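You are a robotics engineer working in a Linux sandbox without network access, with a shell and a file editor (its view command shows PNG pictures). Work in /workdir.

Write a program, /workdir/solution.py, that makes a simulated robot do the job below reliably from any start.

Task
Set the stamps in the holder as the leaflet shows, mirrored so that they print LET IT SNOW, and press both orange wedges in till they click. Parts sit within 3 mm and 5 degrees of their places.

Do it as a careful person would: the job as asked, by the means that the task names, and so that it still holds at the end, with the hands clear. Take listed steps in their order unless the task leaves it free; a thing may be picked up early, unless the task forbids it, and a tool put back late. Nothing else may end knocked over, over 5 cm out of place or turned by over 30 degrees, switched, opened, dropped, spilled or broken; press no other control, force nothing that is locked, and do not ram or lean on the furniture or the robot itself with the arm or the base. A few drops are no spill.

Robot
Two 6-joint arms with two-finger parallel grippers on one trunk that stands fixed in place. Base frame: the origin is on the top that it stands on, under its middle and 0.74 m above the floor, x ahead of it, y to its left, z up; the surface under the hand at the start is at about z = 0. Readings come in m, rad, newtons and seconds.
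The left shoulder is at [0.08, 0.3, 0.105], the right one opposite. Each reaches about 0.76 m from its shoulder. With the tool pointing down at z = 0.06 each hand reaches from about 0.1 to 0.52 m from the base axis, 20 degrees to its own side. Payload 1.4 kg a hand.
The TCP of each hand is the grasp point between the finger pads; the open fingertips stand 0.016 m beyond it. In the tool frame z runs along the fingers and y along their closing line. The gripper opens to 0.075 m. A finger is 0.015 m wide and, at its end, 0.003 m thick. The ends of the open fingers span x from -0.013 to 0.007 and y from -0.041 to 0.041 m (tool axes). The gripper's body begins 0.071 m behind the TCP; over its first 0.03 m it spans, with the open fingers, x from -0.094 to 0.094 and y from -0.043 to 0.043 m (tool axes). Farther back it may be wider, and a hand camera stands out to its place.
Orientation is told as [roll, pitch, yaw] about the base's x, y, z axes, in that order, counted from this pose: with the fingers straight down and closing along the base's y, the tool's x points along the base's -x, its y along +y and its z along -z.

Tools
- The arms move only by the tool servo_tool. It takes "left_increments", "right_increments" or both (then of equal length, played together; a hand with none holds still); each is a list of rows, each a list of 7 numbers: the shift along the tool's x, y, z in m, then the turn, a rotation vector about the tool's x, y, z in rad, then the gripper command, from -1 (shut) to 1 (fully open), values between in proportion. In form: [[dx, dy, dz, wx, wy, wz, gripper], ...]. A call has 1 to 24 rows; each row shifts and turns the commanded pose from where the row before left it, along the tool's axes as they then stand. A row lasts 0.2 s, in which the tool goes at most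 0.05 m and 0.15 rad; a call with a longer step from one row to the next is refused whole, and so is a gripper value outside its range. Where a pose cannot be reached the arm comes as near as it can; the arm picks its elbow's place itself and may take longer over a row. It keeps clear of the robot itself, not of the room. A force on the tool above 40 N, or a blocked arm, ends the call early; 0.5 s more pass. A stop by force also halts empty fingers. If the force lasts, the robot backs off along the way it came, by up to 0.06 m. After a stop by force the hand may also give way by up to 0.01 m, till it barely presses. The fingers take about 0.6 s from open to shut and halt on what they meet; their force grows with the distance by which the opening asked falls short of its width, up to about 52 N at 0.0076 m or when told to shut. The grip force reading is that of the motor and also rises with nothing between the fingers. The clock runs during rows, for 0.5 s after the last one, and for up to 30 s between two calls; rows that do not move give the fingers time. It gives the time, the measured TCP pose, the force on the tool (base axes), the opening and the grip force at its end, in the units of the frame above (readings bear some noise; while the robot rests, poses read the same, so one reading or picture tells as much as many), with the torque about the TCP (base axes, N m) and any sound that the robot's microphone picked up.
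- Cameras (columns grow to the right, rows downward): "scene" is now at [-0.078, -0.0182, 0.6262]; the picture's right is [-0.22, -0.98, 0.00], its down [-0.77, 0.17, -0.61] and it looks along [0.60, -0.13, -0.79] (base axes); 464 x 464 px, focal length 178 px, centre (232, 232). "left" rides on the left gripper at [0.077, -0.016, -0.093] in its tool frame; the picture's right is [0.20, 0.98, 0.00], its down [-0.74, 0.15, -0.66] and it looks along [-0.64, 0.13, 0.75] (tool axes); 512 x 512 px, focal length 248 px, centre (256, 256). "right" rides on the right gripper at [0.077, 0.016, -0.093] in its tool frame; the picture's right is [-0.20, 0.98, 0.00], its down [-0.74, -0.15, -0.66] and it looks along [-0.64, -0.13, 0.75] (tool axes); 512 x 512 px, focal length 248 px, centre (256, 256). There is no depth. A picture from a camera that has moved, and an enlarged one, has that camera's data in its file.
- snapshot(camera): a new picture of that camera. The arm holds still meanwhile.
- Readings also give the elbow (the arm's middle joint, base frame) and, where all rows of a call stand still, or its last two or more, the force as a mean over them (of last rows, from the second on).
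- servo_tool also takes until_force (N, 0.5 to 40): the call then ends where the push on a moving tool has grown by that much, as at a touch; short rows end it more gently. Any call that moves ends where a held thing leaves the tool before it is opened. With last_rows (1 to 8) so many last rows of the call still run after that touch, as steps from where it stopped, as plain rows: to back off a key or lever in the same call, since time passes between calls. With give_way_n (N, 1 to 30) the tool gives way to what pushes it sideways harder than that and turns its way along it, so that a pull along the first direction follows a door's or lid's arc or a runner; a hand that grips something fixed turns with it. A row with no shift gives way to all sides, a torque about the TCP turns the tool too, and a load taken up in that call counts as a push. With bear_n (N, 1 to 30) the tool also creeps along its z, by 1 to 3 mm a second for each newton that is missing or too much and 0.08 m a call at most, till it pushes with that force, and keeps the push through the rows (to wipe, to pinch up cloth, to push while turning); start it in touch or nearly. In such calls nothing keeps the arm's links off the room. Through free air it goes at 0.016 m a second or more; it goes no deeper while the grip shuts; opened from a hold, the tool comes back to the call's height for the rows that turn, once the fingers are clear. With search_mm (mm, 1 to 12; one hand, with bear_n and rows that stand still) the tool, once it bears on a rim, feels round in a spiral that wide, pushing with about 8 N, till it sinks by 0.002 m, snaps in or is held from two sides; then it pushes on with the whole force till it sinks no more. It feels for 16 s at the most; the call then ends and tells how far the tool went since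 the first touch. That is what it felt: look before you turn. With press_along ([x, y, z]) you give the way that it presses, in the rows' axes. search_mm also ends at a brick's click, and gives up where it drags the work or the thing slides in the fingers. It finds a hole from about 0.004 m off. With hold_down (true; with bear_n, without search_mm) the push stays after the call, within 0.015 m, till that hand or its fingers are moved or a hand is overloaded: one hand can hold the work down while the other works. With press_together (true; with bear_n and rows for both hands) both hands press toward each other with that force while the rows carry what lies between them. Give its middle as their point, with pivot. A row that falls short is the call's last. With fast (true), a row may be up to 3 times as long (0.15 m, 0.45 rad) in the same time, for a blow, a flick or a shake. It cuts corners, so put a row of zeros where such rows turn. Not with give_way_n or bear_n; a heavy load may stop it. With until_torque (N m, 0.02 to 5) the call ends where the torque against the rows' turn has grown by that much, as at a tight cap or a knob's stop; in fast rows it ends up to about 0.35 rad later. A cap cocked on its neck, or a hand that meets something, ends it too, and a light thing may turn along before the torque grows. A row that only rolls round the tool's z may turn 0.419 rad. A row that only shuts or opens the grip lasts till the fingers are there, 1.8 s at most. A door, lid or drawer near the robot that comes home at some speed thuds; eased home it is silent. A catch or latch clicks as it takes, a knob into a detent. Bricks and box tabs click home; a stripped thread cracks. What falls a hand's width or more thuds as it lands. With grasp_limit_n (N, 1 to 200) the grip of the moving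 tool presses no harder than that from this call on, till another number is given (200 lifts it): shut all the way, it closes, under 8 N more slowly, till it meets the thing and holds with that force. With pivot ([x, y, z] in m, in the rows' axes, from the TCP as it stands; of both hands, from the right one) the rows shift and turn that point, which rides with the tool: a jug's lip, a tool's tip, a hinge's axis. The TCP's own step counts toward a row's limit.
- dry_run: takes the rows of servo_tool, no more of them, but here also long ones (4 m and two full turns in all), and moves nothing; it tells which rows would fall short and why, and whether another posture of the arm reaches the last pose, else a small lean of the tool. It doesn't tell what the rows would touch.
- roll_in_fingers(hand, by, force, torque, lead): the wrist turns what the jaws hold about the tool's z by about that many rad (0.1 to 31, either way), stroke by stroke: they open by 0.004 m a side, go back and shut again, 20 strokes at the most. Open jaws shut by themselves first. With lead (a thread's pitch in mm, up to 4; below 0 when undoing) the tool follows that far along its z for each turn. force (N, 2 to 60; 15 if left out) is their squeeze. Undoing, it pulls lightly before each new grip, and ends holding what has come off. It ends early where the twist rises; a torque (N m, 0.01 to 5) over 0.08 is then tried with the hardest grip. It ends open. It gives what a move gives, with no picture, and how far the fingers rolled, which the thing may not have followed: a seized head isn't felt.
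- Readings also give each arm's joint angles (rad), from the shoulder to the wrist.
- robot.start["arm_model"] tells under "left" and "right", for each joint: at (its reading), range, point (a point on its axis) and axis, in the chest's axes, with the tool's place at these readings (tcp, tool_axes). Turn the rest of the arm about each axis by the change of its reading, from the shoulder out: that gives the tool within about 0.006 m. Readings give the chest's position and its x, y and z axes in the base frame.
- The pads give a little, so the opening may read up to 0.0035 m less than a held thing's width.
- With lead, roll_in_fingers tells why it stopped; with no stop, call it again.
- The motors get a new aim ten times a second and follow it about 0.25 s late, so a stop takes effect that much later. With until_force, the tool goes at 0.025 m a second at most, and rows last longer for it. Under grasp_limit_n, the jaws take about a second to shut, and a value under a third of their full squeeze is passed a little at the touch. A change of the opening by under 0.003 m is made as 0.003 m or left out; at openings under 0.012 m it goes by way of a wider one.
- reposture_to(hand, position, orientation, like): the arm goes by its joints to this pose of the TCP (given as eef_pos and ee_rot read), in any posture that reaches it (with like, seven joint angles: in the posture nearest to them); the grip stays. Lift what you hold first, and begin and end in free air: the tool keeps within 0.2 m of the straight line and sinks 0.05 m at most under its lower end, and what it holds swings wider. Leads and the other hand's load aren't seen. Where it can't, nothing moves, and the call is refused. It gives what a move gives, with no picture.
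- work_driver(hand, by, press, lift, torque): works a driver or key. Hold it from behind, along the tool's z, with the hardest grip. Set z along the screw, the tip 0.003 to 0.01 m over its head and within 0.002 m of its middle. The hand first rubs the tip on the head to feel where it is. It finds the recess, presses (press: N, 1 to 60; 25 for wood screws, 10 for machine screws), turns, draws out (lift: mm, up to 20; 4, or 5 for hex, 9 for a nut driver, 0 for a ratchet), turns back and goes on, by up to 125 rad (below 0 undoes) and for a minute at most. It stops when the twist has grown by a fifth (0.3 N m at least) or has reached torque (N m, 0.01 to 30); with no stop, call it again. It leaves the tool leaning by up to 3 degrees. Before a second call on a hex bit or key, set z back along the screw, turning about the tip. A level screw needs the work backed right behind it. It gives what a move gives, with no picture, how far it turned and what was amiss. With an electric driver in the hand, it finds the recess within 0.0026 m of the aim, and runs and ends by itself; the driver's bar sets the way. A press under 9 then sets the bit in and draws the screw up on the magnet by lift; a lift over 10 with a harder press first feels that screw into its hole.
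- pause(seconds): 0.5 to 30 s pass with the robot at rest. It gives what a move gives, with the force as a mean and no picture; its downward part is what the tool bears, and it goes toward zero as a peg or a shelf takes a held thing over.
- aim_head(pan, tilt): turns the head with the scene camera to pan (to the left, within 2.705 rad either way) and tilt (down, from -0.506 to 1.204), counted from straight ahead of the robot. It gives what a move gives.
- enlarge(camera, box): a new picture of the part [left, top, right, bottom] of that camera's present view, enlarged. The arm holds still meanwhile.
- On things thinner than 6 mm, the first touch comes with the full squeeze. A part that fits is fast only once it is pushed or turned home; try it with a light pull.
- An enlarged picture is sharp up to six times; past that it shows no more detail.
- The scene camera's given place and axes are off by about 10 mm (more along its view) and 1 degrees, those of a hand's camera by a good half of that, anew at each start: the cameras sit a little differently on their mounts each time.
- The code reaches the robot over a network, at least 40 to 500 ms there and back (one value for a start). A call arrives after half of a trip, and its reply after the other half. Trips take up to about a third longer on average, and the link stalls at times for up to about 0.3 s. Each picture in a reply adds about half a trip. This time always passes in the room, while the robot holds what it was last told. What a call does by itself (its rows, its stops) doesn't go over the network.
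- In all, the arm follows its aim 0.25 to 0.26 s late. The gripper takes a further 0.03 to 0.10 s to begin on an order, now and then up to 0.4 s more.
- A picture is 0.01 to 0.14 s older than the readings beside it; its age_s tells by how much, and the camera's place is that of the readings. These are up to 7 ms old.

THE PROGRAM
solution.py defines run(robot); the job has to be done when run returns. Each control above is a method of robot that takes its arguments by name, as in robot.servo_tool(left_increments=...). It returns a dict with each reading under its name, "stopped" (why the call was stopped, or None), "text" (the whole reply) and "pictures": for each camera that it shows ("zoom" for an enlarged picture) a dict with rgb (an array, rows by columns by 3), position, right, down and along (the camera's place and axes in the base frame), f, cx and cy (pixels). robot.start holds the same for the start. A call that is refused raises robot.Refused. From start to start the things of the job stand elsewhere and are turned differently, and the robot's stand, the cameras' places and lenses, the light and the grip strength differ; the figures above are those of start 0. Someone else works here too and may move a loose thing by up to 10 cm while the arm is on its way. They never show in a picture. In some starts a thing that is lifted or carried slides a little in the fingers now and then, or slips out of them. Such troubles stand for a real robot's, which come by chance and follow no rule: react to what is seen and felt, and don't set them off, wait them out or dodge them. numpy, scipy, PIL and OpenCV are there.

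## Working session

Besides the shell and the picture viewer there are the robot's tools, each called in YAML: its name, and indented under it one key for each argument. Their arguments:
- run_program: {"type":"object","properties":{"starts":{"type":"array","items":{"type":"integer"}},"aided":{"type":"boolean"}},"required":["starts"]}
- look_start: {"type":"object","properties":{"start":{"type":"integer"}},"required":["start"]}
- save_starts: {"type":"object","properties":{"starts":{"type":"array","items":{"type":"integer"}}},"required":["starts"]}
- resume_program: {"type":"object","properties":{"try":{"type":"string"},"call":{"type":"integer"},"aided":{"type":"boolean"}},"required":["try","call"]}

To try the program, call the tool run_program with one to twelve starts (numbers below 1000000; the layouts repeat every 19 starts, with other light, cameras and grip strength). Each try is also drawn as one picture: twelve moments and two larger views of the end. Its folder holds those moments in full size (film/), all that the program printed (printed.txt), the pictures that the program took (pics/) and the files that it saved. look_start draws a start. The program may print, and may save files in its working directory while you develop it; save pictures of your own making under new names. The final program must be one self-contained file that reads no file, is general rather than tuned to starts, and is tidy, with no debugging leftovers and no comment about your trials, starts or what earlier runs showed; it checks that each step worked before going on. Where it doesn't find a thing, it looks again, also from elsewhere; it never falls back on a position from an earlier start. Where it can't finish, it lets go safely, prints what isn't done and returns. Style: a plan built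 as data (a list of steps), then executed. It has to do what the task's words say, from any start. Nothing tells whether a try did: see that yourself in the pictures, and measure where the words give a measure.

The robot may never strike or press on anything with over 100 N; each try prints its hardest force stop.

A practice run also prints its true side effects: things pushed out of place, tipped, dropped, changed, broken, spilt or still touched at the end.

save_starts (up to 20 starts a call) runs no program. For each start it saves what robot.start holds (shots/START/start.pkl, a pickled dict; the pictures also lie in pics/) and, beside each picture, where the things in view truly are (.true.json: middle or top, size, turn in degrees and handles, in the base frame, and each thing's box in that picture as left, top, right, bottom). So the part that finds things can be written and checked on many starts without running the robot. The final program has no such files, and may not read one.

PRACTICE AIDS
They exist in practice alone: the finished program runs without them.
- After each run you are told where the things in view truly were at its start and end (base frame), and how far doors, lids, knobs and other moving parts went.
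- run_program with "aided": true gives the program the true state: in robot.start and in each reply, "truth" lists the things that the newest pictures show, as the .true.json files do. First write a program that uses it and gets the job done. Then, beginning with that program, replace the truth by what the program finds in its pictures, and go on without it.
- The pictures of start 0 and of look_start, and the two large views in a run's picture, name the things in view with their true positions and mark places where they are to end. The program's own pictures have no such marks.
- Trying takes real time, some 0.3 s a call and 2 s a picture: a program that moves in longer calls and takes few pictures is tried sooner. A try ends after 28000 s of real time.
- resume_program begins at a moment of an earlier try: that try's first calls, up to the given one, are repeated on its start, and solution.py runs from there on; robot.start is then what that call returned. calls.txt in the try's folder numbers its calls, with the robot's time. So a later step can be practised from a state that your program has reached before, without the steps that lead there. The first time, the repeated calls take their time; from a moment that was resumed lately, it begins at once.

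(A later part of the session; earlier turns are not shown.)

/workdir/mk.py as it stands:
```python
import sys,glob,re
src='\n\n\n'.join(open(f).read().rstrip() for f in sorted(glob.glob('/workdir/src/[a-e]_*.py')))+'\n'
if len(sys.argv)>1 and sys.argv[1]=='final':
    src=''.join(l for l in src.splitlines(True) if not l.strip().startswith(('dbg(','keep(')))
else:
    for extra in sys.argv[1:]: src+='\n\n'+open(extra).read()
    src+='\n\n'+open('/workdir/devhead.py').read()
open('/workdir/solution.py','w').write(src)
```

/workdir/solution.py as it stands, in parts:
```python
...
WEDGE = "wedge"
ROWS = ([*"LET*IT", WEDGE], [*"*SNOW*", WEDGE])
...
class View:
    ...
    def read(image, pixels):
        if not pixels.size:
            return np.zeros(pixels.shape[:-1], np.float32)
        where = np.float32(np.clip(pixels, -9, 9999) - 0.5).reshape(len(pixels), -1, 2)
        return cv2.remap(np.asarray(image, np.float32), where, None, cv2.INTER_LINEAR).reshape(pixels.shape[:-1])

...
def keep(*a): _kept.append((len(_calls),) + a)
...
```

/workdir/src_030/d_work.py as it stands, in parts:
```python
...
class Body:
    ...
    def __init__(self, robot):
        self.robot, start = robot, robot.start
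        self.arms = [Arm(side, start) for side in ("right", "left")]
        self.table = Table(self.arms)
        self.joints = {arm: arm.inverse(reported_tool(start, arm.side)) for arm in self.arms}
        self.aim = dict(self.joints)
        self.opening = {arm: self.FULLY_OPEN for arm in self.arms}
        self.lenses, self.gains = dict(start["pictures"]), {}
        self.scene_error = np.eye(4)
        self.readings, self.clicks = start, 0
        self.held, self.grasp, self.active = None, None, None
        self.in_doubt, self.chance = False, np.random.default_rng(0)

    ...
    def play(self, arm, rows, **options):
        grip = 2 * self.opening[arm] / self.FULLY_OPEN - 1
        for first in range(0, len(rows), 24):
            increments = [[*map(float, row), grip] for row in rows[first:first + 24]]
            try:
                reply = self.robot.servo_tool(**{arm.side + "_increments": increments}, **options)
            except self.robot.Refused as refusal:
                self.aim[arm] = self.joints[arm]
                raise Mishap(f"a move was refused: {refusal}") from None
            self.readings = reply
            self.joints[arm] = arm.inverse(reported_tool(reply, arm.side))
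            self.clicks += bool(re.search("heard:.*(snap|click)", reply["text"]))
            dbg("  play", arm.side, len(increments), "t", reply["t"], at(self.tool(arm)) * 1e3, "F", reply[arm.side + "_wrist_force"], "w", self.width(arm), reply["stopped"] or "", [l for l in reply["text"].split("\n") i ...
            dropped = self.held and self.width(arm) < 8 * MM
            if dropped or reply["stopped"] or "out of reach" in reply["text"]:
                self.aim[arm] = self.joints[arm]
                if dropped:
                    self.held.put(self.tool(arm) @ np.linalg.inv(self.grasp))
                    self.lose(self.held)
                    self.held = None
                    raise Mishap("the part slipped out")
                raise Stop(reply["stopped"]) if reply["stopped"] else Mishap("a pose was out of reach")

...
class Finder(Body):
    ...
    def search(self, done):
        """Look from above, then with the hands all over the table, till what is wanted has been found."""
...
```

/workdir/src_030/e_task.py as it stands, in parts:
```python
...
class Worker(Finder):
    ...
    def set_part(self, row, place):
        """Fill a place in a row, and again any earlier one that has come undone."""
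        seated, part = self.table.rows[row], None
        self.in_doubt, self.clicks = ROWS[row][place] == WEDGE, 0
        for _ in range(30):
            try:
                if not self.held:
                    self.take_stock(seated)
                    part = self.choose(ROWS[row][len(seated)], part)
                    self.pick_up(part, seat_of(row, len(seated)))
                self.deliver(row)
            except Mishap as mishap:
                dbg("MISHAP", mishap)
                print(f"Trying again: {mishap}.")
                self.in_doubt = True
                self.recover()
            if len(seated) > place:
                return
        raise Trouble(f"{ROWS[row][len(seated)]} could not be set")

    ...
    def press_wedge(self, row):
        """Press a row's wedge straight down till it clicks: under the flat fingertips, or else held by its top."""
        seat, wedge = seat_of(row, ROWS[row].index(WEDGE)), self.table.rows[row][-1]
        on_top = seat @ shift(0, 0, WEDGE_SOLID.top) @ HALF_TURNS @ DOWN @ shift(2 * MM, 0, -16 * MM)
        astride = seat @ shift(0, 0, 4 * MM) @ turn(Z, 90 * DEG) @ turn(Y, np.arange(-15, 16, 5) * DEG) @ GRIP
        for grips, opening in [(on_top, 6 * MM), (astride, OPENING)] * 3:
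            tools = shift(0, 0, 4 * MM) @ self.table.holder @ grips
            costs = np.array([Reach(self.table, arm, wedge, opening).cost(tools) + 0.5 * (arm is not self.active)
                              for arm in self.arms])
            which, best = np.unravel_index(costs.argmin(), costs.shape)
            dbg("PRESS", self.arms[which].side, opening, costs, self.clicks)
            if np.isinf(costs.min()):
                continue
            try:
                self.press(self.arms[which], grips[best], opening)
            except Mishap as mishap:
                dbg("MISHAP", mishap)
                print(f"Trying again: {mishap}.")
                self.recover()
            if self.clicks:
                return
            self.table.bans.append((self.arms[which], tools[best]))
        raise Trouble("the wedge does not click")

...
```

```bash
cd /workdir && python3 - <<'E'
import re
p='src/d_work.py'; s=open(p).read()
s=s.replace('''self.readings, self.clicks = start, 0''','''self.readings, self.clicked = start, False''')
s=s.replace('''            self.clicks += bool(re.search("heard:.*(snap|click)", reply["text"]))
''','''            for last_sound in re.findall("heard:.*(snap|click|pop)", reply["text"]):
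                self.clicked = last_sound != "pop"
''')
open(p,'w').write(s)
p='src/e_task.py'; s=open(p).read()
s=s.replace('''self.in_doubt, self.clicks = ROWS[row][place] == WEDGE, 0''','''self.in_doubt, self.clicked = ROWS[row][place] == WEDGE, False''')
s=s.replace('self.clicks','self.clicked')
s=s.replace('''"""Press a row's wedge straight down till it clicks: under the flat fingertips, or else held by its top."""''',
 '''"""Press a row's wedge down till it clicks and stays in: under the flat fingertips, or else held by its top."""''')
open(p,'w').write(s)
for t in ["t: 1\nheard: snap","heard: pop\nx","heard: pop, snap","heard: snap, pop","heard: thud","stopped: x"]:
    print(repr(t), re.findall("heard:.*(snap|click|pop)", t))
E
grep -n "click" src/*.py | cut -c1-170; python3 mk.py final && python3 lint.py solution.py; awk 'length>120' solution.py | wc -l; grep -c "dbg\|keep(" solution.py; wc -l solution.py; md5sum solution.py; rm -rf src_031; cp -r src src_031
```

```text
't: 1\nheard: snap' ['snap']
'heard: pop\nx' ['pop']
'heard: pop, snap' ['snap']
'heard: snap, pop' ['pop']
'heard: thud' []
'stopped: x' []
src/d_work.py:25:        self.readings, self.clicked = start, False
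src/d_work.py:51:            for last_sound in re.findall("heard:.*(snap|click|pop)", reply["text"]):
src/d_work.py:52:                self.clicked = last_sound != "pop"
src/e_task.py:20:        self.in_doubt, self.clicked = ROWS[row][place] == WEDGE, False
src/e_task.py:256:        """Press a row's wedge down till it clicks and stays in: under the flat fingertips, or else held by its top."""
src/e_task.py:265:            dbg("PRESS", self.arms[which].side, opening, costs, self.clicked)
src/e_task.py:274:            if self.clicked:
src/e_task.py:277:        raise Trouble("the wedge does not click")
src/e_task.py:292:            dbg("  depth", depth * 1e3, self.readings[arm.side + "_wrist_force"], self.clicked)
src/e_task.py:293:            if self.clicked or self.readings[arm.side + "_wrist_force"][Z] > 31:
src/e_task.py:344:    print("Done: both rows are set and both wedges have clicked.")
[]
0
0
1837 solution.py
ab69c675e5c2c9331d1c77c6c2c0b743  solution.py
```

```bash
cd /workdir && cat src/c_plan.py; cat t42.py
```

```text
# ---------------------------------------------------------------------------- what stands where

class Terrain:
    """A map of how high things stand on the table."""

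    CELL, CORNER, SHAPE = 2 * MM, np.array([-0.45, -1.0]), (680, 1000)
    FRAME = shift(*(CORNER + CELL * (np.array(SHAPE) - 1) / 2), 0)

    def __init__(self, heights=0.0):
        self.heights = np.zeros(self.SHAPE, np.float32) + np.float32(heights)

    def add(self, points, height=None):
        """Stand a block on the outline of these points."""
        cells = (points[:, :2] - self.CORNER) / self.CELL
        outline = cv2.convexHull(np.int32(cells[:, ::-1] * 16))
        inside = cv2.fillConvexPoly(np.zeros(self.SHAPE, np.uint8), outline, 1, shift=4) > 0
        self.heights[inside] = np.maximum(self.heights[inside], points[:, Z].max() if height is None else height)

    def widened(self, by, floor=0.0):
        return Terrain(np.maximum(cv2.dilate(self.heights, disc(round(by / self.CELL))), floor))

    def under(self, points):
        cells = np.clip(np.rint((points[..., :2] - self.CORNER) / self.CELL), 0, np.array(self.SHAPE) - 1).astype(int)
        return self.heights[cells[..., 0], cells[..., 1]]

    def clearance(self, poses, points):
        points = carry(poses, points)
        return (points[..., Z] - self.under(points)).min(-1)


class Table:
    """All that is known of the things on the table."""

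    def __init__(self, arms):
        self.arms = arms
        self.ground, self.fixed = Terrain(), Terrain(SHIRT_TOP)
        self.board = self.holder = None
        self.parts, self.rows = [], [[] for _ in ROWS]
        self.leads, self.dead_ends, self.bans = [], [], []

    def lay_out(self, view):
        """Map the board, the leaflet that leans behind it, the shirt and the robot's feet."""
        def patch(mask, height):
            plan = np.uint8(view.flatten(mask, shift(0, 0, height) @ Terrain.FRAME, Terrain.SHAPE, Terrain.CELL) > 0.5)
            plan = cv2.morphologyEx(cv2.morphologyEx(plan, cv2.MORPH_OPEN, disc(3)), cv2.MORPH_CLOSE, disc(8))
            return [outline[:, 0, ::-1] * Terrain.CELL + Terrain.CORNER for outline in outlines(plan)
                    if cv2.contourArea(outline) * Terrain.CELL ** 2 > 0.003]

        greens = [outline for outline in patch(view.green, BOARD_TOP)
                  if norm(outline - at(self.holder)[:2]).min() < 0.3]
        if not greens:
            raise Trouble("the board is not in sight")
        self.board = cv2.boxPoints(cv2.minAreaRect(np.float32(np.vstack(greens))))
        self.ground = Terrain()
        self.ground.add(self.board, BOARD_TOP)
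        xs = Terrain.CORNER[X] + Terrain.CELL * np.arange(Terrain.SHAPE[0])
        leaflet = np.minimum((xs - self.board[:, X].max() - 8 * MM) * LEAFLET_SLOPE, LEAFLET_TOP)
        self.fixed = Terrain(np.maximum(self.ground.heights, leaflet[:, None]))
        shirt = patch(view.teal, 0)
        for height in np.arange(0.01, SHIRT_TOP + MM, 0.02):
            covered = view.flatten(view.teal, shift(0, 0, height - 0.01) @ Terrain.FRAME, Terrain.SHAPE, Terrain.CELL)
            for outline in shirt:
                heap = Terrain()
                heap.add(outline, height + 0.01)
                self.fixed.heights = np.maximum(self.fixed.heights, heap.heights * (cv2.blur(covered, (9, 9)) > 0.3))
        self.fixed.add(0.05 * ROUND, 0.06)
        for arm in self.arms:
            self.fixed.add(arm.base + rectangle(0.036, 0.1)[:, :2], 0.012)
            arm.fence = max(arm.fence, (arm.outward * self.board[:, Y]).max() + BESIDE_THE_BOARD)

    def terrain(self, without=None):
        """All that stands on the table, but for one part."""
        terrain = Terrain(self.fixed.heights)
        if self.holder is not None:
            terrain.add(carry(self.holder, rectangle(*HOLDER_HALF)))
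        for part in self.parts:
            if part is not without:
                terrain.add(carry(part.pose, part.solid.envelope))
        for lead in self.leads:
            terrain.add(lead + STAMP_SOLID.corners * 1.4)
        return terrain

    def over_holder(self, points):
        return (abs(carry(np.linalg.inv(self.holder), points)[:, :2]) < HOLDER_HALF).all(1)

    def supports(self, point):
        """The heights of what a part near a point may rest on: table, board, holder or the stamps in it."""
        points = cloud(point, 20 * MM)
        on_holder = self.over_holder(points)
        heights = list(np.unique(self.ground.under(points[~on_holder])))
        if on_holder.any():
            heights += [HOLDER_TOP + height for height in (-SLOT_DEPTH, 0, STAMP_SIDE - SLOT_DEPTH)]
        return heights

    def region(self):
        """The least and the greatest x and y at which a part may lie."""
        low, high = self.board.min(0), self.board.max(0)
        return np.array([-0.01, low[Y] - 0.2]), high + [6 * MM, 0.2]

    def loose(self):
        return [part for part in self.parts if part.seat is None]

    def strays(self):
        """The loose parts that lie on the holder or in a slot."""
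        return [part for part in self.loose() if self.over_holder(carry(part.pose, 0.5 * part.solid.corners)).any()]

    def named(self, name):
        return [part for part in self.loose() if part.name == name]

    def complete(self):
        return len(self.parts) >= len(KIT)

    def free_spots(self, part):
        """Places on the board where a part can be put down and gripped again."""
        terrain = self.terrain(part).widened(34 * MM)
        low, high = self.board.min(0) + 30 * MM, self.board.max(0) - 30 * MM
        spots = grid(np.arange(low[X], high[X], 0.035), np.arange(low[Y], high[Y], 0.035), [BOARD_TOP])
        return spots[abs(terrain.under(spots) - BOARD_TOP) < MM]


# ---------------------------------------------------------------------------- grips and routes

HOVER, SKYLINE = 40 * MM, 40 * MM
GRIP = DOWN @ shift(-2 * MM, 0, -17.5 * MM)
CLOSING_AXES = np.array([turn(Z, a * DEG) for a in (90, -90, 0, 180)] + [turn(X, a * DEG) for a in (90, -90)])
GRASPS = (CLOSING_AXES[:, None] @ turn(Y, np.arange(72) * 5 * DEG) @ GRIP).reshape(-1, 4, 4)
ON_THE_FACE = np.repeat([0, 0, 0, 0, 1, 1], 72)
YAWS, TILTS = np.arange(12) * 30 * DEG, np.arange(-60, 51, 5) * DEG
APPROACHES = (turn(Z, YAWS)[:, None] @ turn(Y, TILTS) @ GRIP).reshape(-1, 4, 4)
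RESTS = spun(FACES, len(YAWS))


def nearest_grasp(tools):
    """The index in GRASPS for tool poses in the part's frame."""
    return (tools[..., :3, :3].reshape(*tools.shape[:-2], 9) @ GRASPS[:, :3, :3].reshape(-1, 9).T).argmax(-1)


# For each way of resting on a free spot: the approaches that meet two faces squarely, and their grasps.
REST_APPROACHES = np.array([[(yaw + side) % len(YAWS) * len(TILTS) + tilt
                             for side in range(0, len(YAWS), 3) for tilt in range(len(TILTS))]
                            for yaw in range(len(YAWS)) for _ in FACES])
REST_GRASPS = nearest_grasp(np.linalg.inv(RESTS)[:, None] @ APPROACHES[REST_APPROACHES])


def opening_for(skew):
    """How wide the fingers open for a part that lies askew between them."""
    return OPENING + STAMP_SIDE * (np.cos(skew) + abs(np.sin(skew)) - 1)


def hovering(tool, height=HOVER):
    """The tool drawn back upward, square to its closing line."""
    closing = tool[..., :3, Y]
    return shift(height * unit([0, 0, 1] - closing * closing[..., Z:])) @ tool


class Reach:
    """Tells how well an arm can take up poses among the things on the table."""

    def __init__(self, table, arm, without=None, opening=OPENING):
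        self.arm = arm
        self.bans = [tool for banned, tool in table.bans if banned is arm]
        self.tips, self.bulk = arm.shape(opening)
        self.terrain = table.terrain(without)
        self.snug, self.roomy = self.terrain.widened(4 * MM), self.terrain.widened(6 * MM)

    def cost(self, tools, hover=HOVER):
        """From 0 for an easy pose up to infinity for one that cannot be had."""
        shape, tools = tools.shape[:-2], tools.reshape(-1, 4, 4)
        joints = self.arm.joints_for(np.array([tools, hovering(tools, hover)]))
        slack = self.arm.slack(joints).min(0)
        possible = (slack > 0.03) & (tools[:, Z, Z] < -0.6) & (abs(tools[:, Z, Y]) < 0.55)
        costs, tools = np.full(len(tools), np.inf), tools[possible]
        tips = self.terrain.clearance(tools, self.tips)
        bulk = np.minimum(self.roomy.clearance(tools, self.bulk) / (14 * MM),
                          self.arm.room(joints[:, possible]).min(0) / (22 * MM))
        stretch = np.maximum(self.arm.BEND + 0.6 - joints[:, possible, 2].min(0), 0)
        costs[possible] = (np.where((tips > 0) & (bulk > 0.15), 0, np.inf) + 0.6 * (1 - tools[:, Z, Z] ** 2)
                           + 1.2 * (self.snug.clearance(tools, self.tips) < 0) + 1.3 * np.clip(1 - bulk, 0, 1)
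                           + 6 * np.maximum(0.15 - slack[possible], 0) + 5 * stretch)
        for ban in self.bans if len(tools) else ():
            distance, angle = apart(ban, tools)
            costs[possible] += 2.5 * (distance < 20 * MM) * np.maximum(1 - angle / (30 * DEG), 0)
        return costs.reshape(shape)


class Route:
    """The cheapest chain of grips that gets a part to its seat, by way of free spots where needed."""

    def __init__(self, table, part, seat):
        self.table, self.part, self.seat = table, part, table.holder @ seat
        self.tries = 2
        self.reach = {arm: Reach(table, arm, part) for arm in table.arms}
        self.spots = table.free_spots(part)
        self.awkward = ON_THE_FACE * (0.3 if part.name == WEDGE else 2.0)
        lowest = part.solid.rest_height(FACES).min()
        tools = shift(self.spots + [0, 0, lowest])[:, None] @ APPROACHES
        detour = 0.5 * (norm(self.spots - at(part.pose)) + norm(self.spots - at(self.seat)))
        picks, self.puts, self.put_tilts, self.holding = {}, {}, {}, {}
        for arm, reach in self.reach.items():
            picks[arm] = reach.cost(tools)
            askew = abs(TILTS[:, None] - TILTS) / (10 * DEG)
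            options = picks[arm].reshape(-1, len(YAWS), 1, len(TILTS)) + np.where(askew < 1.6, 0.5 * askew ** 2, np.inf)
            self.puts[arm] = options.min(-1).reshape(picks[arm].shape) + detour[:, None]
            self.put_tilts[arm] = options.argmin(-1).reshape(picks[arm].shape)
            self.holding[arm] = self.setting_costs(arm, GRASPS).min(0)
        upside_down = np.where(RESTS[:, Z, Z] < -0.5, 2, 0)
        for _ in range(4):
            onward = {arm: np.minimum(self.holding[arm] + self.awkward, 20) for arm in picks}
            self.resting = 1 + upside_down + np.minimum.reduce(
                [(picks[arm][:, REST_APPROACHES] + onward[arm][REST_GRASPS]).min(-1) for arm in picks])
            for arm in picks:
                np.minimum.at(self.holding[arm], REST_GRASPS, self.putting_costs(arm).min(0, initial=np.inf))

    def setting_costs(self, arm, grasps):
        """The cost of setting the part straight into its seat with each grasp, either way round."""
        grasps = ways_round(self.part.name)[:, None] @ grasps
        tips = carry(grasps, self.reach[arm].tips)
        toward_neighbour = np.where(tips[..., Z] < STAMP_SOLID.top + 2 * MM, -tips[..., Y], 0).max(-1)
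        fitting = ((abs(grasps[..., X, Y]) > 0.95) & (grasps[..., Z, Z] < -np.cos(28 * DEG))
                   & (toward_neighbour < self.part.solid.corners[:, Y].max()))
        costs, grasps = np.full(fitting.shape, np.inf), grasps[fitting]
        tools = shift(0, 0, 1.5 * MM) @ self.seat @ grasps
        costs[fitting] = self.reach[arm].cost(tools, 30 * MM) + 3 * (1 - grasps[:, Z, Z] ** 2)
        return costs

    def putting_costs(self, arm):
        return self.puts[arm][:, REST_APPROACHES] + self.resting[:, :, None]

    def forgo(self, spot):
        for puts in self.puts.values():
            puts[norm(self.spots - spot) < 60 * MM] += 10

    def first_grip(self):
        """The cost, arm, tool pose and skew of the best grip on the part as it lies; askew only at need."""
        options = []
        for skew in np.array([0, -12, 12, -24, 24, -36, 36]) * DEG:
            tools = swivelled(self.part.pose, skew) @ GRASPS
            for arm in self.reach:
                reach = Reach(self.table, arm, self.part, opening_for(skew))
                costs = reach.cost(tools) + self.holding[arm] + self.awkward + (2 + abs(skew)) * (skew != 0)
                options.append((costs.min(), arm, tools[costs.argmin()], skew))
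        return min(options, key=lambda option: option[0])

    def goal(self, arm, grasp):
        """The part's pose in its seat if it is best set there with this grasp, else None."""
        costs = self.setting_costs(arm, grasp[None])[:, 0]
        if self.tries > 0 and costs.min() < self.stopover(arm, grasp)[0] + 1:
            return self.seat @ ways_round(self.part.name)[costs.argmin()]
        return None

    def stopover(self, arm, grasp):
        """The cost of the best free spot for the part in this grasp, the spot and the tool's turn there."""
        costs = np.where(REST_GRASPS == nearest_grasp(grasp), self.putting_costs(arm), np.inf)
        if not np.isfinite(costs).any():
            return np.inf, None, None
        spot, rest, link = np.unravel_index(costs.argmin(), costs.shape)
        approach = REST_APPROACHES[rest, link]
        approach += self.put_tilts[arm][spot, approach] - approach % len(TILTS)
        return costs.min(), self.spots[spot], APPROACHES[approach]


def lookouts(table, arm, point, distances, margin, rolls=(0,)):
    """Joint readings from which the hand camera sees a point well, and the camera's poses there."""
    yaw, tilt, roll, distance = grid(np.arange(24) * 15 * DEG, np.arange(-40, 21, 10) * DEG, rolls, distances).T
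    aim = carry(arm.eye(), distance[:, None] * unit(np.array([0, -0.33, 1])))
    tools = shift(point) @ turn(Z, yaw) @ turn(Y, tilt) @ turn(X, roll) @ DOWN @ shift(-aim)
    joints = arm.joints_for(tools)
    possible = arm.slack(joints) > 0.08
    joints, tools = joints[possible], tools[possible]
    skyline = table.terrain().widened(margin, SKYLINE)
    clear = (skyline.clearance(tools, np.vstack(arm.shape(OPENING))) > margin) & (arm.room(joints) > 20 * MM)
    screens = table.fixed.widened(14 * MM)
    for post in [np.zeros(2)] + [each.base for each in table.arms]:
        screens.add(post + 0.055 * ROUND, 0.15)
    sights = point + np.linspace(0.15, 1, 25)[:, None, None] * (at(tools @ arm.eye()) - point)
    clear &= (sights[..., Z] > screens.under(sights)).all(0)
    return joints[clear], tools[clear] @ arm.eye()


def path_over(terrain, arm, points, corners, margin):
    """Joint waypoints through the corners, with the arm raised so that the points clear the terrain."""
    line = polyline(corners, 0.08)
    high = line.copy()
    high[:, 1], high[:, 2] = np.maximum(line[:, 1] - 0.9, -0.9), np.minimum(line[:, 2], 1.9)
    raised = np.linspace(line, high, 30, axis=1)
    clearance = terrain.clearance(arm.tool(raised), points)
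    need = (clearance >= np.minimum(margin, clearance.max(1, keepdims=True))).argmax(1)
    need = np.maximum.reduce([need, np.r_[need[1:], 0], np.r_[0, need[:-1]]])
    need = np.minimum(np.maximum.accumulate(need), np.maximum.accumulate(need[::-1])[::-1])
    return np.vstack([raised[np.arange(len(line)), need], line[-1]])


def find_path(terrain, arm, points, start, end, margin):
    """The direct path if it keeps off the robot itself, else the detour that does so best."""
    wanted = np.minimum(arm.room(np.array([start, end])).min() - 2 * MM, 18 * MM)
    best = (-np.inf, None)
    for via in ((start + end) / 2, np.r_[start[0], end[1:]], np.r_[end[0], start[1:]], arm.ready,
                np.r_[0, end[1:]], np.r_[0, start[1:]]):
        path = path_over(terrain, arm, points, [start, via, end], margin)
        best = top_of([best, (arm.room(path).min(), path)])
        if best[0] > wanted:
            break
    return best[1]


import sys,glob,cv2,numpy as np
ims=[]
for d in sorted(glob.glob('runs/%s_start*'%sys.argv[1])):
    f=sorted(glob.glob(d+'/pics/*zoom.png'),key=lambda s:int(s.split('/')[-1].split('_')[0]))[-1]
    im=cv2.imread(f); im=np.clip(255*(im/255.)**0.7,0,255).astype(np.uint8); im=cv2.resize(im,(400,400))
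    cv2.putText(im,d.split('start')[-1]+' '+f.split('/')[-1][:3],(5,25),0,0.8,(0,255,255),2); ims.append(im)
while len(ims)%4: ims.append(0*ims[0])
cv2.imwrite('pics/a.png',np.vstack([np.hstack(ims[i:i+4]) for i in range(0,len(ims),4)]))
```

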